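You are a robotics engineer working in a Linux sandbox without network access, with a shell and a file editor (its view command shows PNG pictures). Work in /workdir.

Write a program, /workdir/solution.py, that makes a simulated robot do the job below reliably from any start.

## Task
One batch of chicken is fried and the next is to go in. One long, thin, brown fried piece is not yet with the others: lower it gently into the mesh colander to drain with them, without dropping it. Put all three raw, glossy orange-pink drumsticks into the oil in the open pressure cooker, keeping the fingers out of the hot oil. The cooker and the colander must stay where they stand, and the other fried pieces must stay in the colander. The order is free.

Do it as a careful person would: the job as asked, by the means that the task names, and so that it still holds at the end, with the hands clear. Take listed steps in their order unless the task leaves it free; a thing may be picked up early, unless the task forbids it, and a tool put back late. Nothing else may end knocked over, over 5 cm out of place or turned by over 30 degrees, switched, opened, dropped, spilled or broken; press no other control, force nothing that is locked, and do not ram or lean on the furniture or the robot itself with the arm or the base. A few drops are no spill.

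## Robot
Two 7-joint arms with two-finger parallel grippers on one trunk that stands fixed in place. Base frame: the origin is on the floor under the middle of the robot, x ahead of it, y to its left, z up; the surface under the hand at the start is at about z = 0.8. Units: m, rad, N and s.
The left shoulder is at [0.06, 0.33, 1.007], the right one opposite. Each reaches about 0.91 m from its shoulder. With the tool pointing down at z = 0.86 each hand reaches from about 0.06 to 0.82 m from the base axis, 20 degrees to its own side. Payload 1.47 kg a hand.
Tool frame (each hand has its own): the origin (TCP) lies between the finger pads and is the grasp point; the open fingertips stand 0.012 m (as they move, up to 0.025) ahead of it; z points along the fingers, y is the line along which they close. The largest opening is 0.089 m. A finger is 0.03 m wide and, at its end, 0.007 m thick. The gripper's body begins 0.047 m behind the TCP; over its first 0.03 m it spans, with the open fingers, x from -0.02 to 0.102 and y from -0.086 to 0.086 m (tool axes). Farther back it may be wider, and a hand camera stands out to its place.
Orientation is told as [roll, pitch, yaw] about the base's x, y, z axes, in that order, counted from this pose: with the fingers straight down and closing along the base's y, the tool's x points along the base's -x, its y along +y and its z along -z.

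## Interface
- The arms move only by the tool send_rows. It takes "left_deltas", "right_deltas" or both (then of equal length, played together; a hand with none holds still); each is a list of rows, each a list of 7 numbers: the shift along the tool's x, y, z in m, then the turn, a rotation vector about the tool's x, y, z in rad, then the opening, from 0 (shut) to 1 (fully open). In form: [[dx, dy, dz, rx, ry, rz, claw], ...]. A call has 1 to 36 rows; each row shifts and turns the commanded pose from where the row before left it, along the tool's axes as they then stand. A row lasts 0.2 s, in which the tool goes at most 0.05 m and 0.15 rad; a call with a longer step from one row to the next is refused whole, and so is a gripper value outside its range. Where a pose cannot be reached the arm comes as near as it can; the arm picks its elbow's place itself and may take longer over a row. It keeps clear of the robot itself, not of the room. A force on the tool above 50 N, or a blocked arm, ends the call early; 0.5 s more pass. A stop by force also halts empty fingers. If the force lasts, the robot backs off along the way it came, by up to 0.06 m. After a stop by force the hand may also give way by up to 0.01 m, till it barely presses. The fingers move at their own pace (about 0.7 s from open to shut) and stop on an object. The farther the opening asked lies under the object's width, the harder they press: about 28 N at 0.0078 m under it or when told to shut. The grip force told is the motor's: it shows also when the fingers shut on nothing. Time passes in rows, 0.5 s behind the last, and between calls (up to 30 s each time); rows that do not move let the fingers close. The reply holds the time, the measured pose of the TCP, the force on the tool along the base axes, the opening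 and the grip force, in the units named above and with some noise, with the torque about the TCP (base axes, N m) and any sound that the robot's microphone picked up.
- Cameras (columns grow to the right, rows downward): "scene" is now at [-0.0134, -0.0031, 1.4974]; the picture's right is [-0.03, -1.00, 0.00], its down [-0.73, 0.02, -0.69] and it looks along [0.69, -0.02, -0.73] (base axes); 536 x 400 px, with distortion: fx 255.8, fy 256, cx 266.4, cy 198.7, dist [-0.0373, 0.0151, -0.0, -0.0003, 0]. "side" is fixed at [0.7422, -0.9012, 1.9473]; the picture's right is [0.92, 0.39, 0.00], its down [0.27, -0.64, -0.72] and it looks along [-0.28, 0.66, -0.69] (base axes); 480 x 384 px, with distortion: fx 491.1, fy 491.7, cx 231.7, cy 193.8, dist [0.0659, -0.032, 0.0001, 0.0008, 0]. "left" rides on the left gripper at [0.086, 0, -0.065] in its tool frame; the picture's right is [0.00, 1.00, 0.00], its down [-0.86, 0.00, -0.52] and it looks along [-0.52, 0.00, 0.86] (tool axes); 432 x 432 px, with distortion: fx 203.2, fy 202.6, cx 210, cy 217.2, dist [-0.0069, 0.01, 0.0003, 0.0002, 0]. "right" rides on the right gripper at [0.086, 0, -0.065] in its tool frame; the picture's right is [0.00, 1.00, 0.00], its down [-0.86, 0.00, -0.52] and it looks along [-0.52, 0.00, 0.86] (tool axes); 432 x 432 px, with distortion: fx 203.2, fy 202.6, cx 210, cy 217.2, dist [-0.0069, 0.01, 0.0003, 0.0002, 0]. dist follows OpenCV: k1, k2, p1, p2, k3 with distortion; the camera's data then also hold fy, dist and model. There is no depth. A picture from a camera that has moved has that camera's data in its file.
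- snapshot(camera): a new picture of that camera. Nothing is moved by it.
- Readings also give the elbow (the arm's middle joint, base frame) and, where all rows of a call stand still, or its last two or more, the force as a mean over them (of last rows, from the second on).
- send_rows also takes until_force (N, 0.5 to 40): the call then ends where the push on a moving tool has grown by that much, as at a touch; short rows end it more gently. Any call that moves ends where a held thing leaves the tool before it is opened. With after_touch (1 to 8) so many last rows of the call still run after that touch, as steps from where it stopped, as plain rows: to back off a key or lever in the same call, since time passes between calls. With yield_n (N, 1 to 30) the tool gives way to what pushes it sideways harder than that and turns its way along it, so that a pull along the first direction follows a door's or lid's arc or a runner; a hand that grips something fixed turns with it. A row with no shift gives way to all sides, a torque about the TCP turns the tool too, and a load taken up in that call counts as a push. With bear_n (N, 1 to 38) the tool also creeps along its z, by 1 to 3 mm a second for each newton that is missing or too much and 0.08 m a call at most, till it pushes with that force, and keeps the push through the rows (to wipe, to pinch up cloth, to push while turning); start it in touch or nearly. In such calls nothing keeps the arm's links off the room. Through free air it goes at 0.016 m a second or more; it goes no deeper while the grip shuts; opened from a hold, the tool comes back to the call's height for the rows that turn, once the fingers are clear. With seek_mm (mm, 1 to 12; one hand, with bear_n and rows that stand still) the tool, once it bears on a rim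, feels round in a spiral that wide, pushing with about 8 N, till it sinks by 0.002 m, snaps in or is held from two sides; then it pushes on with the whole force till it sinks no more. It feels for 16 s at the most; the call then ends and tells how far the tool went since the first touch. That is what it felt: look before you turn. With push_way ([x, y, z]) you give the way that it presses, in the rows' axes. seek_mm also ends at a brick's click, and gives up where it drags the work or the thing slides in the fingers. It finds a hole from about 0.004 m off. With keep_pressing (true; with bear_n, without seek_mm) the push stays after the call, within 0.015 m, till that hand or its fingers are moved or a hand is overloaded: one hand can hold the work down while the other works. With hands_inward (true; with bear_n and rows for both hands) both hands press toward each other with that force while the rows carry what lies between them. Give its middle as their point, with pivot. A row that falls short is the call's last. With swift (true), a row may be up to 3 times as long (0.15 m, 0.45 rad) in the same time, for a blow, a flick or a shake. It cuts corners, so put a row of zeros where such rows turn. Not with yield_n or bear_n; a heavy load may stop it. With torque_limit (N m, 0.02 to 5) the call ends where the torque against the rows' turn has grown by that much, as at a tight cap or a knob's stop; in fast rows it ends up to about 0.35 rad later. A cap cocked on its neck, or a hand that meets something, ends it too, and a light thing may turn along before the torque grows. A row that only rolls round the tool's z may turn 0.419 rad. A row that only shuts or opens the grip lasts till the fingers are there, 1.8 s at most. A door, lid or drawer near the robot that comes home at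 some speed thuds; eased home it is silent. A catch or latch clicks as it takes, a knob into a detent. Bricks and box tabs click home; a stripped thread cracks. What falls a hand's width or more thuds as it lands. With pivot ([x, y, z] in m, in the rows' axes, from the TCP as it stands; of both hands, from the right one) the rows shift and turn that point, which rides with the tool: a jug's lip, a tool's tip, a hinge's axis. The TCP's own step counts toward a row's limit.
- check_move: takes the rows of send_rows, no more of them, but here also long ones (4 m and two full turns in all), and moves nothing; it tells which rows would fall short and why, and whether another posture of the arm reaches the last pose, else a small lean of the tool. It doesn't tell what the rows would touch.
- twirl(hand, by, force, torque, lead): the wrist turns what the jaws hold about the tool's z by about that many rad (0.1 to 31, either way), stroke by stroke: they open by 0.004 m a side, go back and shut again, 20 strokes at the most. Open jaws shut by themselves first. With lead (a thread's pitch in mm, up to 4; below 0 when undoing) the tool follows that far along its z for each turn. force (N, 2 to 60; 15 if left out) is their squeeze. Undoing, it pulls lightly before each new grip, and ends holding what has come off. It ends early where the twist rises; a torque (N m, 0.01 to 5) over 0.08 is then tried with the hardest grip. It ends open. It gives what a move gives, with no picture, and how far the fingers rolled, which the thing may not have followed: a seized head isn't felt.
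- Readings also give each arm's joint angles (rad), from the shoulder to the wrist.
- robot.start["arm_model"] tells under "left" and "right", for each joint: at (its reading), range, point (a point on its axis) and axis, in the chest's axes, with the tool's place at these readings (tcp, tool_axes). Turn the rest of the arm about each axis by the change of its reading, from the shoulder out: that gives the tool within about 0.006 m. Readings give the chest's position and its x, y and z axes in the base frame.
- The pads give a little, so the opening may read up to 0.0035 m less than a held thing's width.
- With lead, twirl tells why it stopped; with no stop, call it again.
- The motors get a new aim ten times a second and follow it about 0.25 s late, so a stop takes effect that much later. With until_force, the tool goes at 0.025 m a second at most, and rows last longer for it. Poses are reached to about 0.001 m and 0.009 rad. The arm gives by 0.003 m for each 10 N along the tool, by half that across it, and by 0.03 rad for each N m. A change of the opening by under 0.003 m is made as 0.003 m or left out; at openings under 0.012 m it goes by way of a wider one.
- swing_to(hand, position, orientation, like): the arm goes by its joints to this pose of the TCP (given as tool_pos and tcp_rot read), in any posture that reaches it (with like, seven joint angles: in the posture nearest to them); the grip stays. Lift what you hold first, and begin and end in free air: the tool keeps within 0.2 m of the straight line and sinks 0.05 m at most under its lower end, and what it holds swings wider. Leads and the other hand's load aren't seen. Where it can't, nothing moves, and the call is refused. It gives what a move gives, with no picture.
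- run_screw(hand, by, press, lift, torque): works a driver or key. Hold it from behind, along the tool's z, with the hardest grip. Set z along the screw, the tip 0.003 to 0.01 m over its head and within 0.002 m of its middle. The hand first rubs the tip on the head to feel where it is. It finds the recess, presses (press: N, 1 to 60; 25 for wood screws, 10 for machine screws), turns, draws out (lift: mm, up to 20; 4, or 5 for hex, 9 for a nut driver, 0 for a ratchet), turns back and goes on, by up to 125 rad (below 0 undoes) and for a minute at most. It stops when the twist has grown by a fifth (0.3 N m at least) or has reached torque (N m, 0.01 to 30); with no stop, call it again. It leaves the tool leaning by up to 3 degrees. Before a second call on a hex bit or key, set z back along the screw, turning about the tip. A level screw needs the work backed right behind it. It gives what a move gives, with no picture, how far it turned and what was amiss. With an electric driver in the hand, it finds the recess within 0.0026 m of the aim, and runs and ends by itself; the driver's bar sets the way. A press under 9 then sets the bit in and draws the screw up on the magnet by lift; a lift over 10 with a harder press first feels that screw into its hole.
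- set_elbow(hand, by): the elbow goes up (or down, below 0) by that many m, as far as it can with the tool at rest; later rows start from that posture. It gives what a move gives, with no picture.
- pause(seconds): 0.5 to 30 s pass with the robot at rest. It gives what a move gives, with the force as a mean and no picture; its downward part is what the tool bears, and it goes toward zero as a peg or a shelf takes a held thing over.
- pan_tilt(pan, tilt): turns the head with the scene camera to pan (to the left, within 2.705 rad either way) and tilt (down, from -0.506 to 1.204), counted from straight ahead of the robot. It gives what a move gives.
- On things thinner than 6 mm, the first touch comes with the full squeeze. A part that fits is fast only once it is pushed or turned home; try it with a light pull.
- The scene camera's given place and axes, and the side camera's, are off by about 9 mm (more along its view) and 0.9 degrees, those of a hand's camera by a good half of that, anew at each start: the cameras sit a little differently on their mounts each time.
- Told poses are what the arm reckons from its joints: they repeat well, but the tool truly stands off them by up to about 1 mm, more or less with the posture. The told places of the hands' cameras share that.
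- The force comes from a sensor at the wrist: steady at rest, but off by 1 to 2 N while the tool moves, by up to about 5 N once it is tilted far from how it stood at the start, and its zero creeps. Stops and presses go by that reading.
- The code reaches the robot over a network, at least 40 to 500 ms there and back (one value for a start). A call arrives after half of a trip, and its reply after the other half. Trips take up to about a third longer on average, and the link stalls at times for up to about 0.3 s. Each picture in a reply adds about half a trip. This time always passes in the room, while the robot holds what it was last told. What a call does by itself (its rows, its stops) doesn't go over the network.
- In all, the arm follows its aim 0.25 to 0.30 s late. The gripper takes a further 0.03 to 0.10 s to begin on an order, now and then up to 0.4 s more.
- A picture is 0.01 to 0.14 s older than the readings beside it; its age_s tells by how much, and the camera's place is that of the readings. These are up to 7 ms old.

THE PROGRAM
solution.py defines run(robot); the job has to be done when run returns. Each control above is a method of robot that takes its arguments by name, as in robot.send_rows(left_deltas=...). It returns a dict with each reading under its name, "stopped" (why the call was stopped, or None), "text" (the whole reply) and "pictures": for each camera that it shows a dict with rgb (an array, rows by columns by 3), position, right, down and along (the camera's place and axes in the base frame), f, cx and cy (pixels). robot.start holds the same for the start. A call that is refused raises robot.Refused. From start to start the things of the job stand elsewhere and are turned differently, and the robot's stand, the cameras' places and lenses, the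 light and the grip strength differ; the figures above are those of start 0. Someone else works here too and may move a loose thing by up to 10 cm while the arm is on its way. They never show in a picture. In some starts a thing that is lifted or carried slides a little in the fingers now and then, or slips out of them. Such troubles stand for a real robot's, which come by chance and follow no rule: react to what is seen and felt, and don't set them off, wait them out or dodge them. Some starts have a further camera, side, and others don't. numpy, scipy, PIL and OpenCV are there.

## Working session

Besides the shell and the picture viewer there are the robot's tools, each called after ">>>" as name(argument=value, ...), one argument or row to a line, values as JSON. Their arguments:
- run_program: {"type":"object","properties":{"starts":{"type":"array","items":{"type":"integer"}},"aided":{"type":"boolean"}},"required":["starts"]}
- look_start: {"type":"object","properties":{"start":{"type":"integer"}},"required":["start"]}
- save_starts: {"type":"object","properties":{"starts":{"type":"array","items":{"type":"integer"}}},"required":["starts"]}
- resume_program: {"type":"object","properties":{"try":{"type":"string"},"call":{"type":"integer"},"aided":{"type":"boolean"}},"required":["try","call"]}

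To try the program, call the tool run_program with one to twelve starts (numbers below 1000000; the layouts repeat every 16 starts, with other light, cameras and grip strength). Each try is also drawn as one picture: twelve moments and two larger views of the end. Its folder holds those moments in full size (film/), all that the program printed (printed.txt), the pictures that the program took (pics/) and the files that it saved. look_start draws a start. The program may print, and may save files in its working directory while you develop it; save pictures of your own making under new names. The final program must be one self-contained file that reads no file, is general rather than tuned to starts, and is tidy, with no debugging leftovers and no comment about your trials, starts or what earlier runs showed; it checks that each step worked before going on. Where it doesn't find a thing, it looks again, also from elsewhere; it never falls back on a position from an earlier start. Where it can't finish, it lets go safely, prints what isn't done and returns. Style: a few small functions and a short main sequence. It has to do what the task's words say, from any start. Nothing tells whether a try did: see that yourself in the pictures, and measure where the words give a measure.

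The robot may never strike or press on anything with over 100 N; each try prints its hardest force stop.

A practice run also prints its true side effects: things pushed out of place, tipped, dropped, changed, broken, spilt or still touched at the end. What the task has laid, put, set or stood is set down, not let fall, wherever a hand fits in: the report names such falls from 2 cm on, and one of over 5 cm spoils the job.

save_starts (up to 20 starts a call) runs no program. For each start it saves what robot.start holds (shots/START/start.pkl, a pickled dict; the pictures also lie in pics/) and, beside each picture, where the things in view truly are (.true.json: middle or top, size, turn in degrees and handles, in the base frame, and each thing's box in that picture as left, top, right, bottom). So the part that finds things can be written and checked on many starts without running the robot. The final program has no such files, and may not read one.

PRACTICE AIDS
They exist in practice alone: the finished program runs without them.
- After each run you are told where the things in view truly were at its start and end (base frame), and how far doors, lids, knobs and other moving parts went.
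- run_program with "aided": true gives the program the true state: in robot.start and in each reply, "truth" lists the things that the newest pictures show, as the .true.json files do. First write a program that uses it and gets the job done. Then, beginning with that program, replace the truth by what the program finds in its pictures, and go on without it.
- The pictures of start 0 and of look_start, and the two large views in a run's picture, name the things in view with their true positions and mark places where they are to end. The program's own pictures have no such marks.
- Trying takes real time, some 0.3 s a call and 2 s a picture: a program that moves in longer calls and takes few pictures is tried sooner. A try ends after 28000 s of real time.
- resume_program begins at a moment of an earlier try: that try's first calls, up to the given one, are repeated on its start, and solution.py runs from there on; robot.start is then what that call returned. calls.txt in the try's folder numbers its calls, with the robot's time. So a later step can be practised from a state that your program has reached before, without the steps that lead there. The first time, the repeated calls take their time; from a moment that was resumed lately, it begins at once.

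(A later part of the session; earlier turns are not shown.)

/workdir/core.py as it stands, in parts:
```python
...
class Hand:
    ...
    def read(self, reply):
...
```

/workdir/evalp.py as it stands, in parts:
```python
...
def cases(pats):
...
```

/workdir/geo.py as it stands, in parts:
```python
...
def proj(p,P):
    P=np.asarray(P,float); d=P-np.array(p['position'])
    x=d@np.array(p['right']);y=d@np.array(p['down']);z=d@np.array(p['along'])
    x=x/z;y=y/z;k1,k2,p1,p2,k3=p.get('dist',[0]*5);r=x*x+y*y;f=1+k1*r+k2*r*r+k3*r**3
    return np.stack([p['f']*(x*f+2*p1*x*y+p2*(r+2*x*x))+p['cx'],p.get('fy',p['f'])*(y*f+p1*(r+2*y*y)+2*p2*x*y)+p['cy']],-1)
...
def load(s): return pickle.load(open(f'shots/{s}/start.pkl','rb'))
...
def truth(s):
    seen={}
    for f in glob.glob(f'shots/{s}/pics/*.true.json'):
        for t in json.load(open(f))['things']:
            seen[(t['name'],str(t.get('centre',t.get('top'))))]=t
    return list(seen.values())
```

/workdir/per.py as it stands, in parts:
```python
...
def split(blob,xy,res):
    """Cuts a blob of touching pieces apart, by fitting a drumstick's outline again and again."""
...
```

```bash
cd /workdir && cat > t14.py <<'E'
import numpy as np,cv2,geo,evalp
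from core import *
ims=[];C=[]
for f,p,tr in evalp.cases(['014','017']):
    if p['position'][2]<1.05 and p['along'][0]>0.3:
        L=open(f.split('/pics')[0]+'/log.txt').read()
        yc=float(L.split('find_kitchen -> K([')[1].split('] [')[1].split(']')[0].split()[1])
        uv=geo.proj(p,[0.52,yc,0.95])
        if 60<uv[0]<370: C.append((abs(uv[0]-216),f,p,yc))
for _,f,p,yc in sorted(C,key=lambda c:c[0])[:3]:
    print(f,p['position'],yc)
    im=cv2.resize(np.uint8(255*(p['rgb'][:,:,::-1]/255)**0.6),None,fx=1.4,fy=1.4,interpolation=cv2.INTER_CUBIC)
    ims.append(im)
cv2.imwrite('v/a.png',np.hstack(ims))
print([t for t in geo.truth(0) if 'colander' in t['name'] or 'knob' in t['name'] or 'stove' in t['name']])
E
python3 t14.py
```

```text
runs/014_start207/pics/097_left.png [0.282 0.237 1.008] 0.0
runs/014_start207/pics/028_left.png [ 0.191 -0.101  1.008] 0.0
runs/014_start205/pics/062_left.png [0.168 0.126 1.02 ] 0.048
[{'name': 'colander', 'top': [0.609, 0.048, 0.916], 'size': [0.118, 0.118], 'yaw': -90.0}, {'name': 'middle burner knob', 'centre': [0.517, -0.03, 0.858], 'handles': [[0.506, -0.03, 0.858]], 'moves': 'turns', 'axis': [-1.0, 0.03, 0.0], 'pivot': [0.528, -0.03, 0.858], 'now': -0.0, 'shut_open': [0.0, 170.0], 'box': [142, 216, 158, 233]}, {'name': 'mesh colander', 'centre': [0.609, 0.048, 0.945], 'size': [0.244, 0.244, 0.101], 'yaw': -90.0, 'tilt': 0, 'foot_top_z': [0.895, 0.996], 'box': [131, 240, 222, 316]}]
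```

View /workdir/v/a.png

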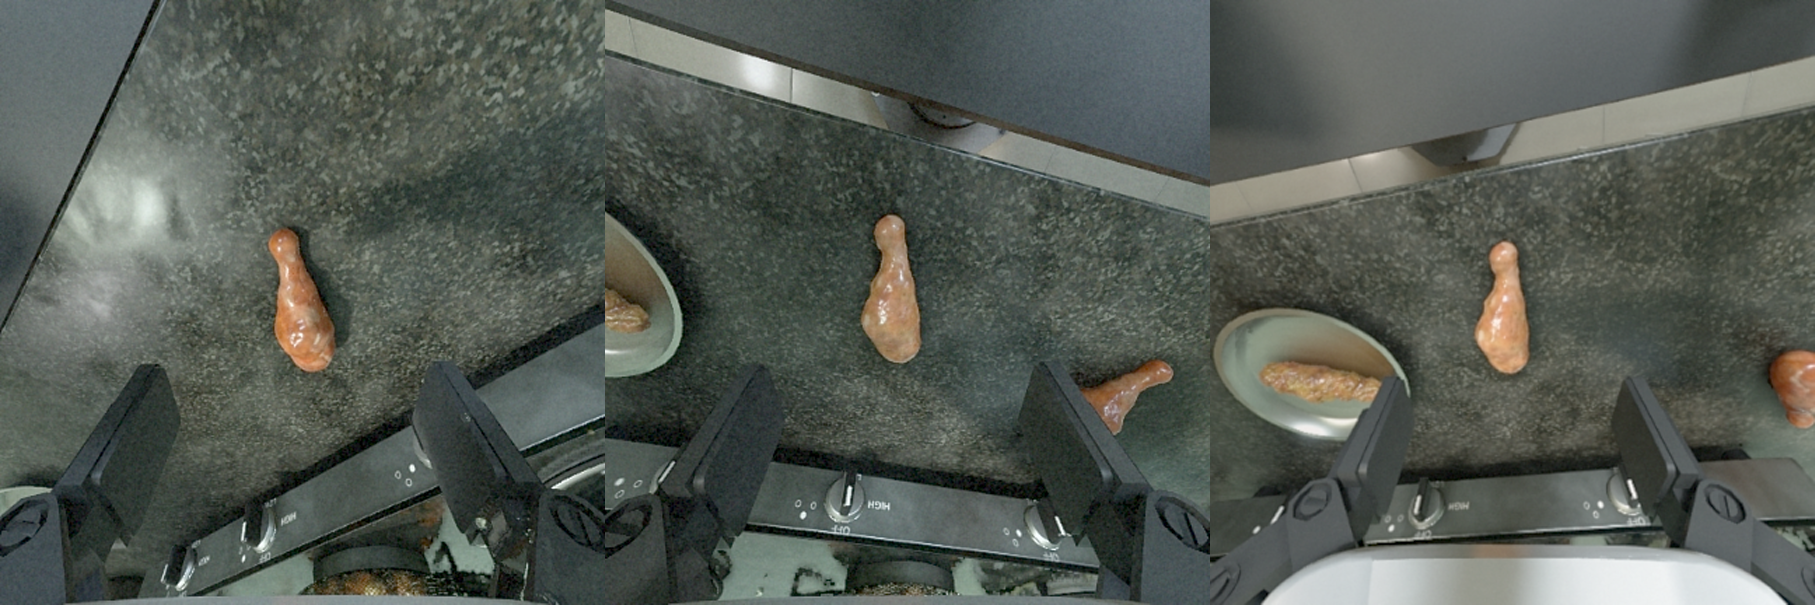

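```bash
cd /workdir; cat core.py
```

```text
"""Puts the three raw drumsticks into the cooker's oil and the stray fried piece into the colander.

The left hand handles the raw meat and the right hand the fried piece. A pose is
[x, y, z, heading, lean_x, lean_y]: the heading is the way the hand camera stands out, and
the lean is the angle by which the fingers point away from straight down, along x and y.
"""
from dataclasses import dataclass
from itertools import combinations, product

import cv2
import numpy as np
from scipy.ndimage import binary_fill_holes
from scipy.optimize import least_squares
from scipy.signal import fftconvolve
from scipy.spatial.transform import Rotation

COUNTER, KNOBS, STOVE, OIL = 0.80, 0.878, 0.895, 0.955    # heights
LYING = COUNTER + 0.02                      # height of the axis of a piece on the counter
LANE_X, CARRY_Z = 0.34, 0.95                # the free lane along the counter
COOKER_RIM, COOKER_RADIUS = 1.055, 0.107
COLANDER_RIM, COLANDER_RADIUS = 0.995, 0.12
FULL_GAP, SLACK = 0.0888, 0.026             # the widest opening, and the play round a piece
DIP_TILT = 0.55                             # meat on the cooker's floor, fingertips above the oil
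DRUMSTICKS = 3
# Half widths along a piece, from its thick end to its thin end.
OUTLINE = {'raw': ([-0.062, -0.045, -0.02, 0.028, 0.062], [0.01, 0.021, 0.025, 0.011, 0.011]),
           'fried': ([-0.058, 0.0, 0.058], [0.011, 0.015, 0.011])}


class Mishap(Exception):
    """A step did not end as it should."""


@dataclass
class Piece:
    kind: str
    xy: np.ndarray
    heading: float

    def point(self, along):
        return self.xy + along * unit(self.heading)

    def covers(self, xy, margin=0.0):
        along, across = (xy - self.xy) @ unit(self.heading), (xy - self.xy) @ unit(self.heading + np.pi / 2)
        places, widths = OUTLINE[self.kind]
        return (abs(along) < places[-1] + margin) & (abs(across) < np.interp(along, places, widths) + margin)


@dataclass(frozen=True)
class Hold:
    """A way to hold a piece."""
    along: float    # where, from its middle toward its thin end
    width: float
    force: float    # firm enough to carry it, too light to crush it
    depth: float    # height of the fingertips over the counter
    leans: tuple    # the tilts and rolls of the hand that may be used


UPRIGHT = ((0, 0),)
LEANING = UPRIGHT + ((0, 0.2), (0, -0.2), (0, 0.4), (0, -0.4), (0.3, 0), (-0.3, 0))
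BY_BONE = Hold(along=0.039, width=0.022, force=21, depth=0.0015, leans=UPRIGHT)
BY_MEAT = Hold(along=-0.015, width=0.046, force=10, depth=0.0015, leans=LEANING)
BY_MIDDLE = Hold(along=0.0, width=0.033, force=10, depth=0.008, leans=LEANING[:3])


@dataclass
class Kitchen:
    cooker: np.ndarray
    colander: np.ndarray
    pile: np.ndarray = None     # the fried pieces' middle, from the colander's
    frying: np.ndarray = None   # places that meat takes up in the oil, from the cooker's middle


# ---------------------------------------------------------------- geometry

def unit(angle):
    return np.array([np.cos(angle), np.sin(angle)])


def wrap(angle):
    return (angle + np.pi) % (2 * np.pi) - np.pi


def length(vectors):
    return np.linalg.norm(vectors, axis=-1)


def grid(centre, half, step):
    axes = [c + step * np.arange(-round(h / step), round(h / step) + 1)
            for c, h in zip(centre, np.broadcast_to(half, 2))]
    return np.stack(np.meshgrid(*axes, indexing='ij'), -1)


def pose_at(xy, z, heading=0.0, tilt=0.0, roll=0.0):
    """Tilt leans the fingers along the heading, roll to the left of it."""
    return np.r_[xy, z, heading, tilt * unit(heading) + roll * unit(heading + np.pi / 2)]


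def at_height(pose, z):
    return np.r_[pose[:2], z, pose[3:]]


def drawn_back(pose, z=CARRY_Z):
    """The pose moved along the fingers to the height z."""
    fingers = tool_axes(pose)[:, 2]
    return np.r_[pose[:3] + fingers * (z - pose[2]) / fingers[2], pose[3:]]


def turned(pose, heading):
    """The pose turned about the vertical, lean and all."""
    lean = complex(*pose[4:]) * np.exp(1j * (heading - pose[3]))
    return np.r_[pose[:3], heading, lean.real, lean.imag]


def tool_axes(pose):
    turn = Rotation.from_rotvec([pose[5], -pose[4], 0]) * Rotation.from_rotvec([0, 0, pose[3]])
    return turn.as_matrix() * [1, -1, -1]


def hand_outline(pose, gap):
    """Points on the fingers, knuckles, body, wrist and camera of a hand at this pose."""
    finger, knuckle, tip = gap / 2 + 0.008, 0.054 + 0.36 * gap, 0.025 - 1.65 * gap ** 2
    boxes = [((-0.015, 0.015), (gap / 2, finger), (-0.04, tip)),
             ((-0.015, 0.015), (-gap / 2, -finger), (-0.04, tip)),
             ((-0.018, 0.018), (-knuckle, knuckle), (-0.075, -0.04)),
             ((-0.058, 0.0), (-0.02, 0.02), (-0.125, -0.078)),
             ((-0.04, 0.04), (-0.052, 0.052), (-0.22, -0.1)),
             ((0.0, 0.102), (-0.025, 0.025), (-0.08, -0.047))]
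    shares = np.array(list(product((0, 0.5, 1), (0, 0.5, 1), np.linspace(0, 1, 5))))
    points = np.vstack([low + shares * (high - low) for low, high in np.transpose(boxes, (0, 2, 1))])
    return pose[:3] + points @ tool_axes(pose).T


# ---------------------------------------------------------------- seeing

def camera_axes(pic):
    return np.column_stack([pic['right'], pic['down'], pic['along']])


def lens(pic):
    matrix = [[pic['f'], 0, pic['cx']], [0, pic.get('fy', pic['f']), pic['cy']], [0, 0, 1]]
    return np.array(matrix, float), np.array(pic.get('dist', np.zeros(5)), float)


def remounted(pic, mount):
    """The picture with its camera shifted by mount[:3] and turned by mount[3:]."""
    axes = camera_axes(pic)
    right, down, along = (axes @ Rotation.from_rotvec(mount[3:]).as_matrix()).T
    return {**pic, 'position': pic['position'] + axes @ mount[:3], 'right': right, 'down': down, 'along': along}


def on_counter(pic, sights):
    rays = sights @ camera_axes(pic).T
    return pic['position'][:2] + rays[:, :2] * (COUNTER - pic['position'][2]) / rays[:, 2:]


def fit_mount(pics):
    """How the camera sits on its mount, such that the pictures agree on the counter's grain."""
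    views, pairs = [], []
    for pic in pics:
        grey = np.uint8(255 * np.sqrt(pic['rgb'].mean(2) / 255))
        marks, looks = cv2.SIFT_create(contrastThreshold=0.01).detectAndCompute(grey, None)
        sights = cv2.undistortPoints(cv2.KeyPoint_convert(marks)[:, None], *lens(pic))[:, 0]
        views.append((pic, np.c_[sights, np.ones(len(sights))], looks))
    for (a, sights_a, looks_a), (b, sights_b, looks_b) in combinations(views, 2):
        matches = cv2.BFMatcher(crossCheck=True).match(looks_a, looks_b)
        sights_a, sights_b = sights_a[[m.queryIdx for m in matches]], sights_b[[m.trainIdx for m in matches]]
        near = length(on_counter(a, sights_a) - on_counter(b, sights_b)) < 0.04
        pairs.append((a, sights_a[near], b, sights_b[near]))

    def misfit(mount):
        gaps = [on_counter(remounted(a, mount), u) - on_counter(remounted(b, mount), v) for a, u, b, v in pairs]
        return np.r_[np.vstack(gaps).ravel(), 0.2 * mount[:3], 0.1 * mount[3:]]

    mount = np.zeros(6)
    for scale in (0.008, 0.002):
        mount = least_squares(misfit, mount, loss='cauchy', f_scale=scale, x_scale=0.01).x
    return mount


def from_above(pic, image, xy, z):
    """The image's values at the places xy of the plane at height z; nan outside the picture."""
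    local = (np.dstack([xy, np.full(xy.shape[:2], z)]) - pic['position']) @ camera_axes(pic)
    x, y = np.clip(local[..., :2] / np.maximum(local[..., 2:], 1e-3), -1.3, 1.3).transpose(2, 0, 1)
    matrix, (k1, k2, *_) = lens(pic)
    gain = 1 + k1 * (x * x + y * y) + k2 * (x * x + y * y) ** 2
    u, v = matrix[0, 0] * gain * x + matrix[0, 2], matrix[1, 1] * gain * y + matrix[1, 2]
    return cv2.remap(np.float32(image), np.float32(u), np.float32(v), cv2.INTER_LINEAR, borderValue=np.nan)


def open_fingers(pic):
    """The pixels that the open fingers and the gripper's body may hide."""
    y, x = (np.indices(pic['rgb'].shape[:2]) - [[[pic['cy']]], [[pic['cx']]]]) / pic['f']
    return (y > 0.8) | ((y > 0.14) & (abs(x) > 0.3))


def redness(pic):
    """How red each pixel is, with the colour cast taken out; yellow does not count."""
    rgb = cv2.GaussianBlur(np.float32(pic['rgb']), (0, 0), 0.6)
    total = rgb.sum(2)
    shares = rgb / (total[..., None] + 1)
    grey = (np.ptp(shares, axis=2) < 0.13) & (total > 60) & (total < 650)
    if grey.sum() > 500:
        rgb /= 3 * np.median(shares[grey], 0)
    r, g, b = rgb.transpose(2, 0, 1) / (rgb.sum(2) + 30)
    return np.where(g - b < 0.21, r - g, 0)


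def as_piece(points, red, step):
    """The piece that a red patch is: a drumstick tapers to its bone, the fried piece does not."""
    axis = np.linalg.eigh(np.cov(points.T))[1][:, 1]
    for _ in range(3):
        along = points @ axis
        thin, thick = sorted([points[along < along.min() + 0.045], points[along > along.max() - 0.045]], key=len)
        axis = thin.mean(0) - thick.mean(0)
        axis /= length(axis) + 1e-9
    low, high = np.percentile((points - thin.mean(0)) @ axis, [0.3, 99.7])
    width, taper = len(thick) * step ** 2 / 0.045, len(thick) / len(thin)
    if taper > 1.38 and 0.031 < width < 0.06 and red > 0.135:
        kind = 'raw'
    elif taper < 1.5 and width < 0.035 and red < 0.175:
        kind = 'fried'
    else:
        return None
    middle = thin.mean(0) + axis * (low + high) / 2
    return Piece(kind, middle, np.arctan2(axis[1], axis[0])) if 0.095 < high - low < 0.15 else None


def find_pieces(pic, kitchen, step=0.002):
    """The whole pieces that the picture shows on the counter."""
    xy = grid((LANE_X, pic['position'][1]), (0.24, 0.45), step)
    red = from_above(pic, np.where(open_fingers(pic), np.nan, redness(pic)), xy, LYING)
    hidden = cv2.dilate(np.uint8(np.isnan(red)), np.ones((5, 5)), borderValue=1) > 0
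    red = np.nan_to_num(red)
    peak = cv2.dilate(cv2.GaussianBlur(red, (0, 0), 1.5), np.ones((15, 15)))
    found = []
    for share in (0.5, 0.38, 0.62, 0.74):
        meat = cv2.medianBlur(np.uint8(binary_fill_holes(red > np.maximum(0.07, share * peak))), 5)
        meat = cv2.morphologyEx(meat, cv2.MORPH_OPEN, cv2.getStructuringElement(cv2.MORPH_ELLIPSE, (7, 7)))
        count, labels = cv2.connectedComponents(meat)
        for patch in (labels == k for k in range(1, count)):
            if 0.0018 < patch.sum() * step ** 2 < 0.0075 and not hidden[patch].any():
                piece = as_piece(xy[patch], np.median(red[patch]), step)
                if piece and all(length(piece.xy - other.xy) > 0.03 for other in found):
                    found.append(piece)
    return [piece for piece in found if piece.xy[0] < kitchen.colander[0] - 0.1]


def find_rim(pics, z, radius, centre, half, step=0.002):
    """The middle of the round rim of this height and size, or None where the pictures show none."""
    xy = grid(centre, half + radius, step)
    offsets = grid((0, 0), radius + 0.01, step) @ [1, 1j]
    band = abs(abs(offsets) - radius) < 0.006
    ring = band * np.exp(-2j * np.angle(offsets)) / band.sum()
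    scores = []
    for pic in pics:
        grey = cv2.GaussianBlur(from_above(pic, np.log(pic['rgb'].mean(2) + 25), xy, z), (0, 0), 1.0)
        dx, dy = np.nan_to_num(np.gradient(grey))
        scores.append(fftconvolve((dx + 1j * dy) ** 2 / (dx ** 2 + dy ** 2 + 0.02 ** 2), ring, 'same').real)
    score = np.mean(scores, 0) * (abs(xy - centre) <= half).all(2)
    find_rim.score = score.max()
    return xy.reshape(-1, 2)[score.argmax()] if score.max() > 0.3 else None


def find_cooker(pics, near, half):
    return find_rim(pics, COOKER_RIM, COOKER_RADIUS + 0.007, near, half)


def find_colander(pics, near, half):
    return find_rim(pics, COLANDER_RIM, COLANDER_RADIUS, near, half)


def meat_in(pic, centre, radius, step=0.004):
    """The places in a vessel that meat takes up, from the vessel's middle."""
    offsets = grid((0, 0), radius, step)
    red = np.nan_to_num(from_above(pic, redness(pic), centre + offsets, OIL))
    return offsets[(cv2.medianBlur(np.uint8(red > 0.08), 3) > 0) & (length(offsets) < radius)]


def sticks_out(pic, pose):
    """Whether the meat of a drumstick held by its bone still stands out square to the fingers."""
    x, y, z = pose[:3] + tool_axes(pose) @ [-0.06, 0, 0.003]
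    return np.mean(from_above(pic, redness(pic), grid((x, y), (0.006, 0.012), 0.002), z) > 0.08) > 0.6


# ---------------------------------------------------------------- moving

class Hand:
    def __init__(self, robot, side):
        self.robot, self.side, self.sign = robot, side, 1 if side == 'left' else -1
        self.mount, self.opening = np.zeros(6), FULL_GAP
        self.read(robot.start)

    def bearing(self, position):
        """The way from the shoulder; the wrist turns half a turn to either side of it."""
        return np.arctan2(position[1] - 0.33 * self.sign, position[0] - 0.06)

    def read(self, reply):
        position = reply[f'{self.side}_tool_pos']
        axes = Rotation.from_euler('xyz', reply[f'{self.side}_tcp_rot']).as_matrix() * [-1, 1, -1]
        lean = np.arccos(np.clip(-axes[2, 2], -1, 1)) * unit(np.arctan2(axes[1, 2], axes[0, 2]))
        x, y, _ = Rotation.from_rotvec([-lean[1], lean[0], 0]).apply(axes[:, 0])
        wound = self.bearing(position) + self.sign * reply[f'{self.side}_joint angles'][6]
        self.pose = np.r_[position, wound + wrap(np.arctan2(y, x) - wound), lean]
        self.gap, self.squeeze = reply[f'{self.side}_finger_gap'], reply[f'{self.side}_gripper_force']

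    def rows(self, poses, step, turn):
        """Rows through the poses, which turn the wrist the way that it can go."""
        way = [self.pose]
        for pose in poses:
            bearing = self.bearing(pose)
            if length(pose[:2] - way[-1][:2]) < 0.05 and abs(wrap(pose[3] - way[-1][3])) < 0.4:
                bearing = way[-1][3]
            change = np.r_[pose[:3], bearing + wrap(pose[3] - bearing), pose[4:]] - way[-1]
            count = int(max(length(change[:3]) / step, (abs(change[3]) + length(change[4:])) / turn)) + 1
            way += [way[-1] + change * k / count for k in range(1, count + 1)]
        return [np.r_[(b - a)[:3] @ tool_axes(a), Rotation.from_matrix(tool_axes(a).T @ tool_axes(b)).as_rotvec(),
                      self.opening / FULL_GAP].tolist() for a, b in zip(way, way[1:])]

    def send(self, rows, **options):
        """Plays the rows; returns why they were stopped, or None."""
        for first in range(0, len(rows), 36):
            reply = self.robot.send_rows(**{f'{self.side}_deltas': rows[first:first + 36]}, **options)
            self.read(reply)
            if reply['stopped']:
                return reply['stopped']
        return None

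    def move(self, *poses, step=0.04):
        stopped = self.send(self.rows(poses, step, 0.14))
        if stopped or length(self.pose[:3] - poses[-1][:3]) > 0.008:
            raise Mishap(stopped or 'the hand fell short of its aim')

    def is_near(self, pose):
        return length(pose[:3] - self.pose[:3]) < 0.05 and abs(wrap(pose[3] - self.pose[3])) < 0.4

    def route(self, pose):
        """The way to a pose: up, into the lane, along it while turning, and out again."""
        if self.is_near(pose):
            return [pose]
        start = at_height(self.pose, max(self.pose[2], CARRY_Z))
        return [start, np.r_[LANE_X, start[1:]], np.r_[LANE_X, pose[1:]], pose]

    def travel(self, pose):
        self.move(*self.route(pose))

    def reaches(self, pose):
        rows = self.rows([*self.route(drawn_back(pose)), pose], 0.15, 0.5)
        reply = self.robot.check_move(**{f'{self.side}_deltas': rows})
        return 'fall short' not in reply['text']

    def lower(self, z, force, step=0.005):
        """Goes straight down to z, or to a touch; returns by how much it stayed above z."""
        self.send(self.rows([at_height(self.pose, z)], step, 0.14), until_force=force)
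        return self.pose[2] - z

    def set_opening(self, opening):
        self.opening = min(opening, FULL_GAP)
        self.send([[0, 0, 0, 0, 0, 0, self.opening / FULL_GAP]])

    def pinch(self, force):
        """Closes in small steps till the fingers touch, then till they press with about this force."""
        while self.squeeze < force - 5.5 and self.opening > 0.0151:
            missing = (force - self.squeeze) / 3000 if self.squeeze > 2 else 0
            self.set_opening(max(self.opening - max(missing, 0.0031), 0.012))

    def holds(self):
        return self.squeeze > 2 and self.gap > 0.008

    def look(self):
        return remounted(self.robot.snapshot(camera=self.side)['pictures'][self.side], self.mount)


def park(hand):
    hand.travel(pose_at((LANE_X, 0.52 * hand.sign), 1.18))


def calibrate(hand):
    """Finds the camera's mounting error from views of the counter at several turns of the hand."""
    pics = [remounted(hand.robot.start['pictures'][hand.side], hand.mount)]
    turn = np.sign(hand.pose[3])
    for z, heading in ((1.05, 1.9 * turn), (1.0, 0.8 * turn), (1.2, -0.4 * turn)):
        hand.travel(pose_at((LANE_X, 0.24 * hand.sign + 0.05 * turn), z, heading, 0.25))
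        pics.append(hand.look())
    hand.mount = fit_mount(pics)


def find_kitchen(hand):
    """Looks down on the stove from pairs of places, till the cooker and the colander are found."""
    for y in (0.12, 0.35, -0.1):
        pics = []
        for aside in (0.08, -0.08):
            hand.move(pose_at((0.5, y + aside), 1.25, tilt=0.55))
            pics.append(hand.look())
        cooker, colander = find_cooker(pics, (0.62, y), 0.25), find_colander(pics, (0.62, y), 0.25)
        if cooker is not None and colander is not None and length(cooker - colander) > 0.2:
            pile = meat_in(pics[1], colander, 0.09)
            if len(pile) > 100:
                return Kitchen(cooker, colander, pile.mean(0), np.zeros((0, 2)))
    raise Mishap('the cooker and the colander were not found')


# ---------------------------------------------------------------- taking a piece

def survey(hand, kind, kitchen):
    """The pieces on the counter, from the first place that shows one of this kind."""
    hand.opening = FULL_GAP
    for y in (0.2, 0.45, -0.1):
        hand.travel(pose_at((LANE_X + 0.02, y * hand.sign), 1.2))
        pieces = find_pieces(hand.look(), kitchen)
        if any(piece.kind == kind for piece in pieces):
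            return pieces
    return []


def is_clear(points, kitchen, others, margin=0.008):
    """Whether the points stay clear of the stove, the vessels and the other pieces."""
    xy, z = points[:, :2], points[:, 2] - margin
    depth = xy[:, 0] - kitchen.colander[0] + margin
    blocked = ((depth > -0.085) & (z < STOVE)) | ((depth > -0.105) & (z < KNOBS))
    blocked |= (length(xy - kitchen.colander) < COLANDER_RADIUS + margin) & (z < COLANDER_RIM)
    blocked |= (length(xy - kitchen.cooker) < COOKER_RADIUS + 0.02 + margin) & (z < COOKER_RIM)
    for piece in others:
        blocked |= piece.covers(xy, margin / 2) & (z < LYING + 0.02)
    return not blocked.any()


def grip_pose(piece, hold, turn, lean):
    pose = pose_at(piece.point(hold.along), LYING, piece.heading + turn, *lean)
    lowest = min(hand_outline(pose, gap)[:, 2].min() for gap in (hold.width, hold.width + SLACK))
    return drawn_back(pose, LYING + COUNTER + hold.depth - lowest)


def plan_grip(hand, piece, others, kitchen):
    """The best hold and pose that are clear and within reach. A drumstick is best held by its bone,
    with the camera on that side; failing that it is taken by the meat, to be laid down better."""
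    turns = sorted((0, np.pi), key=lambda turn: abs(wrap(piece.heading + turn - hand.bearing(piece.xy))))
    ways = [(BY_BONE, [0]), (BY_MEAT, turns)] if piece.kind == 'raw' else [(BY_MIDDLE, turns)]
    for hold, turns in ways:
        for lean, skew, turn in product(hold.leans, (0, 0.2, -0.2), turns):
            pose = grip_pose(piece, hold, turn + skew, lean)
            points = np.vstack([hand_outline(pose, hold.width + SLACK), hand_outline(drawn_back(pose), FULL_GAP)])
            if abs(wrap(pose[3] - hand.bearing(pose))) < 3.0 and is_clear(points, kitchen, others) and hand.reaches(pose):
                return hold, pose
    raise Mishap(f'no clear grip on the {piece.kind} piece')


def aim(hand, piece, others, kitchen):
    """Brings the hand over the piece, following it if it has been moved; returns the hold and its pose."""
    hold, pose = plan_grip(hand, piece, others, kitchen)
    for _ in range(3):
        hand.travel(drawn_back(pose))
        seen = sorted(find_pieces(hand.look(), kitchen), key=lambda other: length(other.xy - piece.xy))
        if not seen or seen[0].kind != piece.kind or length(seen[0].xy - piece.xy) > 0.12:
            break
        earlier, piece = piece, seen[0]
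        others = seen[1:] + [other for other in others if all(length(other.xy - s.xy) > 0.04 for s in seen)]
        hold, pose = plan_grip(hand, piece, others, kitchen)
        if length(piece.xy - earlier.xy) < 0.025:
            return hold, pose
    raise Mishap(f'the {piece.kind} piece is not where it was')


def take(hand, hold, pose):
    hand.opening = hold.width + SLACK
    hand.move(*hand.route(drawn_back(pose)), at_height(pose, pose[2] + 0.055))
    if hand.lower(pose[2], force=4) > 0.004:
        raise Mishap('the fingers met something on their way down')
    hand.pinch(hold.force)
    if not hand.holds() or abs(hand.gap - hold.width) > 0.008:
        hand.set_opening(hold.width + SLACK)
        raise Mishap('the fingers did not close on the piece as planned')
    hand.move(at_height(hand.pose, pose[2] + 0.055), drawn_back(pose), step=0.025)
    hand.pinch(hold.force - 3)
    if not hand.holds():
        raise Mishap('the piece slipped out')


def level_out(hand, pose):
    """A drumstick that hangs down from the fingers meets the counter early: an arc about its meat lays it flat."""
    slopes = np.arcsin(np.clip((np.array([hand.pose[2], pose[2]]) - COUNTER - 0.038) / 0.085, -1, 0.97))
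    start = hand.pose[:2] - 0.085 * np.cos(slopes[0]) * unit(pose[3])
    arc = [np.r_[start + 0.085 * np.cos(slope) * unit(pose[3]), COUNTER + 0.038 + 0.085 * np.sin(slope), pose[3:]]
           for slope in np.linspace(*slopes, 9)]
    hand.send(hand.rows(arc[1:], 0.005, 0.14), until_force=8)


def let_go(hand, clear_z):
    hand.set_opening(hand.gap + 0.018)
    hand.move(at_height(hand.pose, hand.pose[2] + 0.03), step=0.015)
    hand.move(at_height(hand.pose, clear_z))


def lay_down(hand, hold, grip, others):
    """Sets the piece taken at the pose grip down along the lane, on a free spot where it is easy to take."""
    spots = grid((LANE_X - 0.01, grip[1]), (0.04, 0.2), 0.02).reshape(-1, 2)
    cost = length(spots - grip[:2])
    for piece in others:
        cost += 10 * np.maximum(0, (0.15 if piece.kind == 'raw' else 0.18) - length(spots - piece.xy))
    heading = np.pi / 2 * np.sign(np.sin(grip[3]))
    pose = turned(np.r_[spots[cost.argmin()], grip[2:]], heading)
    hand.travel(at_height(pose, CARRY_Z))
    if hand.lower(pose[2] - 0.005, force=3) > 0.02 and hold is BY_BONE:
        level_out(hand, pose)
    let_go(hand, CARRY_Z)


# ---------------------------------------------------------------- putting it in its place

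def confirmed(known, seen):
    """A vessel's place: as first measured from two sides, unless a fresh look shows that it has been moved."""
    if seen is None:
        raise Mishap('the vessel is not under the hand')
    return seen if length(seen - known) > 0.012 else known


def cooker_slot(frying):
    """The dipping pose, from the cooker's middle, that fits and gives the drumstick the most room.
    Toward the wall the hand leans sideways, so that its knuckles stay near the middle."""
    taken = frying if len(frying) else grid((0, -COOKER_RADIUS), (0.1, 0), 0.01).reshape(-1, 2)
    along = np.linspace(-0.05, 0.05, 6)
    slots = []
    for heading, ahead, aside in product(np.linspace(-0.6, 0.6, 9), (0.015, 0.025, 0.035, 0.045), np.linspace(-0.048, 0.048, 17)):
        forward, left, roll = unit(heading), unit(heading + np.pi / 2), 8.5 * aside
        pose = pose_at(ahead * forward + aside * left, 0, heading, DIP_TILT, roll)
        pose[2] = OIL + 0.016 - hand_outline(pose, 0.04)[:, 2].min()
        points = hand_outline(pose, 0.04)
        axis = pose[:2] + 0.03 * roll * left + np.outer(along - 0.02, forward)
        if (length(points[points[:, 2] < COOKER_RIM + 0.008, :2]).max() < COOKER_RADIUS - 0.011
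                and length(axis).max() < COOKER_RADIUS - 0.023):
            room = length(axis[:, None] - taken).min(1) - np.interp(along, *OUTLINE['raw'])
            slots.append((room.min() + room.mean(), pose))
    return max(slots, key=lambda slot: slot[0])[1]


def over_cooker(kitchen):
    """The pose from which the camera looks straight down into the cooker."""
    return pose_at(kitchen.cooker - (0.06, 0), COOKER_RIM + 0.14, tilt=DIP_TILT)


def into_cooker(hand, kitchen):
    """Dips the drumstick meat first and lets go of its bone above the oil."""
    hand.travel(over_cooker(kitchen))
    pic = hand.look()
    if not sticks_out(pic, hand.pose):
        raise Mishap('the drumstick has swung down in the fingers')
    kitchen.cooker = confirmed(kitchen.cooker, find_cooker([pic], kitchen.cooker, 0.11))
    slot = cooker_slot(kitchen.frying) + np.r_[kitchen.cooker, 0, 0, 0, 0]
    hand.move(at_height(slot, COOKER_RIM + 0.1))
    if hand.lower(slot[2], force=4) > 0.022 and hand.holds():
        raise Mishap('the drumstick did not go down to the oil')
    let_go(hand, COOKER_RIM + 0.11)


def count_frying(hand, kitchen):
    """Looks into the cooker; tells whether there is more meat in the oil than before."""
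    hand.opening = FULL_GAP
    hand.move(over_cooker(kitchen))
    before, kitchen.frying = kitchen.frying, meat_in(hand.look(), kitchen.cooker, COOKER_RADIUS - 0.005)
    return len(kitchen.frying) > len(before) + 50


def into_colander(hand, kitchen):
    """Lowers the fried piece till it lies on the others."""
    entry = pose_at(kitchen.pile / 2, COLANDER_RIM + 0.11, -np.pi / 2, roll=0.22)
    hand.travel(entry + np.r_[kitchen.colander, 0, 0, 0, 0])
    kitchen.colander = confirmed(kitchen.colander, find_colander([hand.look()], kitchen.colander, 0.11))
    hand.move(entry + np.r_[kitchen.colander, 0, 0, 0, 0])
    hand.lower(COLANDER_RIM + 0.02, force=3)
    hand.lower(COLANDER_RIM - 0.05, force=2, step=0.0015)
    if hand.pose[2] > COLANDER_RIM + 0.015 or not hand.holds():
        raise Mishap('the fried piece did not go down into the colander')
    let_go(hand, entry[2])


def transfer(hand, kind, count, kitchen):
    """Takes pieces of this kind to their vessel, starting afresh after a mishap; returns how many got there."""
    done = 0
    for attempt in range(count + 7):
        pieces = survey(hand, kind, kitchen) if done < count else []
        if not pieces:
            break
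        choice = sorted((piece for piece in pieces if piece.kind == kind), key=lambda piece: piece.xy[0])
        piece = choice[0]
        others = [other for other in pieces if other is not piece]
        try:
            hold, grip = aim(hand, piece, others, kitchen)
            take(hand, hold, grip)
            if kind == 'fried':
                into_colander(hand, kitchen)
                done += 1
            elif hold is BY_BONE:
                into_cooker(hand, kitchen)
                done += count_frying(hand, kitchen)
            else:
                lay_down(hand, hold, grip, others)
        except Mishap as mishap:
            print(f'Starting afresh: {mishap}')
            hand.move(at_height(hand.pose, 1.17 if hand.pose[0] > 0.5 else max(hand.pose[2], CARRY_Z)))
            if hand.holds():
                lay_down(hand, hold, grip, others)
    park(hand)
    return done


def run(robot):
    left, right = Hand(robot, 'left'), Hand(robot, 'right')
    calibrate(right)
    park(right)
    calibrate(left)
    kitchen = find_kitchen(left)
    frying = transfer(left, 'raw', DRUMSTICKS, kitchen)
    draining = transfer(right, 'fried', 1, kitchen)
    print(f'{frying} of {DRUMSTICKS} drumsticks in the oil, {draining} of 1 fried piece in the colander')
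```

```bash
cd /workdir; cat dev.py; cat t13.py; ls; ls runs | tail -30
```

```text
# ==== DEV ====
import functools, traceback
np.set_printoptions(precision=3, suppress=True, linewidth=200)
_log = open('log.txt', 'w')
_T = [0.0, 0]
def LOG(*a): print(f'[{_T[1]} {_T[0]:.0f}s]', *a, file=_log, flush=True)
def _short(x):
    if isinstance(x, np.ndarray) and x.size > 12: return f'arr{x.shape}'
    if isinstance(x, Kitchen): return f'K({x.cooker} {x.colander} {x.pile})'
    if isinstance(x, Piece): return f'{x.kind}{x.xy}@{np.degrees(x.heading):.0f}'
    if isinstance(x, Hold): return f'hold{x.along}'
    if isinstance(x, (list, tuple)): return '[' + ', '.join(map(_short, x)) + ']'
    return str(x)
def _trace(name):
    f = globals()[name]
    @functools.wraps(f)
    def g(*a, **k):
        try: r = f(*a, **k)
        except Mishap as m:
            LOG(name, 'MISHAP', m); raise
        LOG(name, '->', _short(r), round(g.score, 2) if hasattr(g, 'score') else ''); return r
    globals()[name] = g
for _n in 'fit_mount find_pieces find_rim meat_in plan_grip take lay_down cooker_slot into_cooker into_colander find_kitchen'.split():
    if _n in globals(): _trace(_n)
class _Spy:
    def __init__(s, r): s._r = r; s.start = r.start; s.Refused = r.Refused
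    def __getattr__(s, name):
        def call(**k):
            o = getattr(s._r, name)(**k); _T[1] += 1 + 0 * (name == 'check_move'); _T[0] = o.get('time_s', _T[0])
            side = 'left' if 'left_deltas' in k else 'right'
            if name == 'send_rows' and not (o[side + '_gripper_force'] < 1 and not any(k[side + '_deltas'][-1][:6])):
                LOG(' ', side[0], len(k[side + '_deltas']), 'uf' if 'until_force' in k else '', np.array(o[side + '_tool_pos']), np.round(o[side + '_tcp_rot'], 2), 'gap', o[side + '_finger_gap'], o[side + '_gripper_force'], 'F', np.round(o[side + '_force'], 1), 'j7', o[side + '_joint angles'][6], (o['stopped'] or '')[:110], [l for l in o['text'].split('\n') if 'sound' in l.lower() or 'hear' in l.lower()] or '')
            elif name == 'check_move': ('fall short' in o['text']) and LOG('  check', o['text'][:150])
            elif name == 'snapshot' and 'truth' in o:
                LOG('  truth', *[f"{t['name'][:4]}{np.array(t['centre'])}@{t.get('yaw', 0):.0f}" for t in o['truth'] if t['name'].startswith(('mari', 'long'))])
            return o
        return call
_run = run
def run(robot):
    try: _run(_Spy(robot))
    except Exception: LOG(traceback.format_exc()); raise
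from core import *
import core
class H:
    sign=1
    def bearing(s,p): return np.arctan2(p[1]-0.33,p[0]-0.06)
    def reaches(s,p): return True
k=Kitchen(np.array([0.672,0.24]),np.array([0.609,0.0]))
for y in (0.0,0.25):
  print('y',y,'heading 0..345')
  for x in (0.41,0.42,0.43,0.44,0.45,0.46,0.47,0.48):
    row=''
    for h in np.radians(np.arange(0,360,15)):
        p=Piece('raw',np.array([x,y]),h)
        if max(p.point(0.062)[0],p.point(-0.062)[0],p.point(-0.02)[0]+0.024)>0.52: row+=' '; continue
        try:
            hold,pose=plan_grip(H(),p,[],k); row+='B' if hold is BY_BONE else 'm' if length(pose[4:])<0.01 else str(round(10*length(pose[4:])))
        except Mishap: row+='X'
    print(x,row)
bench.py
core.py
core_v1.py
dev.py
dips.py
evalp.py
geo.py
jolts.py
lib0.py
mont.py
per.py
per2.py
per3.py
pics
potpics.py
rel_test.py
runs
shots
solution.py
start0
summ.py
survey_collector.py
t1.py
t10.py
t11.py
t12.py
t13.py
t14.py
t2.py
t3.py
t4.py
t5.py
t6.py
t7.py
t8.py
t9.py
v
014_start204
014_start205
014_start206
014_start207
015_start201
015_start207
016_start200
016_start201
016_start203
016_start204
017_start1000
017_start1002
017_start1005
017_start1006
017_start208
017_start209
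017_start210
017_start211
017_start212
017_start213
017_start214
017_start215
018_start212
019_start212
020_start212
021_start212
022_start212
023_start212
024_start215
025_start215
```

View /workdir/start0/pics/000_scene.png

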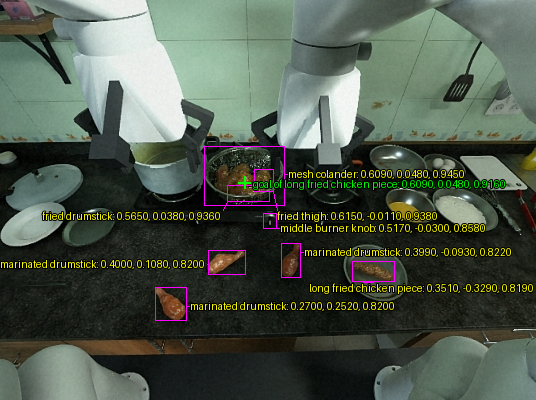

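View /workdir/start0/pics/000_side.png

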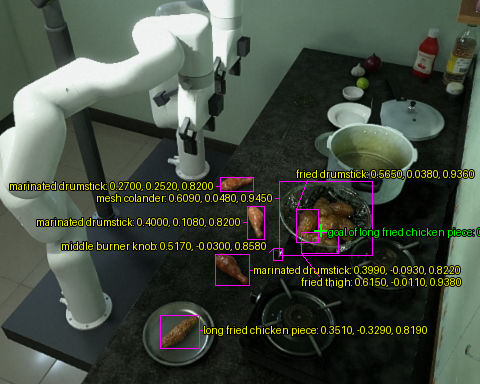

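```bash
cd /workdir; python t13.py; python - <<'E'
import json,glob
for s in range(16):
    f=glob.glob(f'shots/{s}/pics/*scene*.true.json')[0]
    d=json.load(open(f))
    d=d if isinstance(d,list) else d.get('things',d)
    if s==0: print(json.dumps(d)[:2500])
    print(s,[(t['name'][:4],[round(v,3) for v in t['centre'][:2]],round(t.get('yaw',0))) for t in d if t['name'].startswith(('mari','long'))])
E
```

```text
y 0.0 heading 0..345
0.41 mmmmm22BBBBBBBBBBB22mmmm
0.42 mmmmm44BBBBBBBBBBB442mmm
0.43 mmmm24XXBBBBBBBBBXX442mm
0.44 42224XXXBBBBBBBBBXXX3422
0.45 3444XXXXXXBBBBBXXXXXXX44
0.46  3XXXXXXXXXB BXXXXXXXXX3
0.47    XXXXXXX     XXXXXXX  
0.48     XXXXX       XXXXX   
y 0.25 heading 0..345
0.41 mmmmmBBBBBBBBBBBBBBBmmmm
0.42 mmmmmmBBBBBBBBBBBBBmmmmm
0.43 mmmmm24BBBBBBBBBBB42mmmm
0.44 mmmm2444BBBBBBBBB4442mmm
0.45 mmm24444BBBBBBBBB44442mm
0.46  mm44XXXXBBB BBBXXXX4422
0.47    4XXXXXX     XXXXXX4  
0.48     XXXXX       XXXXX   
[{"name": "long fried chicken piece", "centre": [0.351, -0.329, 0.819], "size": [0.11, 0.064, 0.03], "yaw": -90.0, "tilt": 0, "foot_top_z": [0.804, 0.834], "box": [352, 261, 394, 281]}, {"name": "colander", "top": [0.609, 0.048, 0.916], "size": [0.118, 0.118], "yaw": -90.0}, {"name": "marinated drumstick", "centre": [0.399, -0.093, 0.822], "size": [0.124, 0.049, 0.044], "yaw": -21.0, "tilt": 0, "foot_top_z": [0.8, 0.844], "box": [281, 243, 300, 277]}, {"name": "marinated drumstick", "centre": [0.27, 0.252, 0.82], "size": [0.121, 0.046, 0.039], "yaw": 49.0, "tilt": 0, "foot_top_z": [0.8, 0.839], "box": [155, 287, 186, 320]}, {"name": "marinated drumstick", "centre": [0.4, 0.108, 0.82], "size": [0.124, 0.048, 0.04], "yaw": -56.0, "tilt": 0, "foot_top_z": [0.8, 0.84], "box": [208, 250, 245, 274]}, {"name": "fried drumstick", "centre": [0.565, 0.038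, 0.936], "size": [0.135, 0.053, 0.042], "yaw": -90.0, "tilt": 0, "foot_top_z": [0.914, 0.957], "box": [227, 185, 269, 201]}, {"name": "fried thigh", "centre": [0.615, -0.011, 0.938], "size": [0.064, 0.107, 0.047], "yaw": -90.0, "tilt": 0, "foot_top_z": [0.914, 0.962], "box": [254, 169, 273, 191]}, {"name": "middle burner knob", "centre": [0.517, -0.03, 0.858], "handles": [[0.506, -0.03, 0.858]], "moves": "turns", "axis": [-1.0, 0.03, 0.0], "pivot": [0.528, -0.03, 0.858], "now": -0.0, "shut_open": [0.0, 170.0], "box": [263, 213, 276, 228]}, {"name": "mesh colander", "centre": [0.609, 0.048, 0.945], "size": [0.244, 0.244, 0.101], "yaw": -90.0, "tilt": 0, "foot_top_z": [0.895, 0.996], "box": [204, 146, 284, 205]}]
0 [('long', [0.351, -0.329], -90), ('mari', [0.399, -0.093], -21), ('mari', [0.27, 0.252], 49), ('mari', [0.4, 0.108], -56)]
1 [('long', [0.351, -0.264], -90), ('mari', [0.253, 0.324], -38), ('mari', [0.412, 0.106], -130), ('mari', [0.357, -0.051], 157)]
2 [('long', [0.351, -0.311], -90), ('mari', [0.381, 0.352], -106), ('mari', [0.299, 0.079], -112), ('mari', [0.323, -0.062], 173)]
3 [('long', [0.351, -0.158], -90), ('mari', [0.426, 0.198], -1), ('mari', [0.308, 0.315], -129), ('mari', [0.262, 0.126], -179)]
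4 [('long', [0.351, -0.336], -90), ('mari', [0.341, 0.094], 38), ('mari', [0.271, 0.309], -87), ('mari', [0.307, -0.046], 147)]
5 [('long', [0.351, -0.051], -90), ('mari', [0.399, 0.421], -66), ('mari', [0.238, 0.379], -152), ('mari', [0.334, 0.245], -23)]
6 [('long', [0.351, -0.184], -90), ('mari', [0.428, 0.313], -84), ('mari', [0.261, 0.3], 32), ('mari', [0.351, 0.09], -62)]
7 [('long', [0.351, -0.099], -90), ('mari', [0.421, 0.313], -105), ('mari', [0.287, 0.321], 29), ('mari', [0.387, 0.158], 96)]
8 [('long', [0.351, -0.333], -90), ('mari', [0.369, 0.217], -82), ('mari', [0.253, 0.263], -167), ('mari', [0.436, -0.023], -75)]
9 [('long', [0.351, -0.093], -90), ('mari', [0.368, 0.422], -91), ('mari', [0.248, 0.355], 113), ('mari', [0.401, 0.095], 178)]
10 [('long', [0.351, -0.356], -90), ('mari', [0.211, 0.118], -90), ('mari', [0.425, 0.283], -164), ('mari', [0.411, -0.042], 11)]
11 [('long', [0.351, -0.009], -90), ('mari', [0.395, 0.415], -158), ('mari', [0.229, 0.487], 82), ('mari', [0.345, 0.169], -128)]
12 [('long', [0.351, -0.175], -90), ('mari', [0.389, 0.392], -13), ('mari', [0.239, 0.226], 92), ('mari', [0.319, -0.002], -71)]
13 [('long', [0.351, -0.092], -90), ('mari', [0.454, 0.391], 22), ('mari', [0.269, 0.421], -28), ('mari', [0.302, 0.098], 173)]
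14 [('long', [0.269, -0.225], -90), ('mari', [0.423, 0.306], -50), ('mari', [0.241, 0.376], -5), ('mari', [0.391, 0.146], 166)]
15 [('long', [0.351, -0.328], -90), ('mari', [0.365, 0.152], 147), ('mari', [0.316, 0.299], -101), ('mari', [0.301, -0.084], -163)]
```

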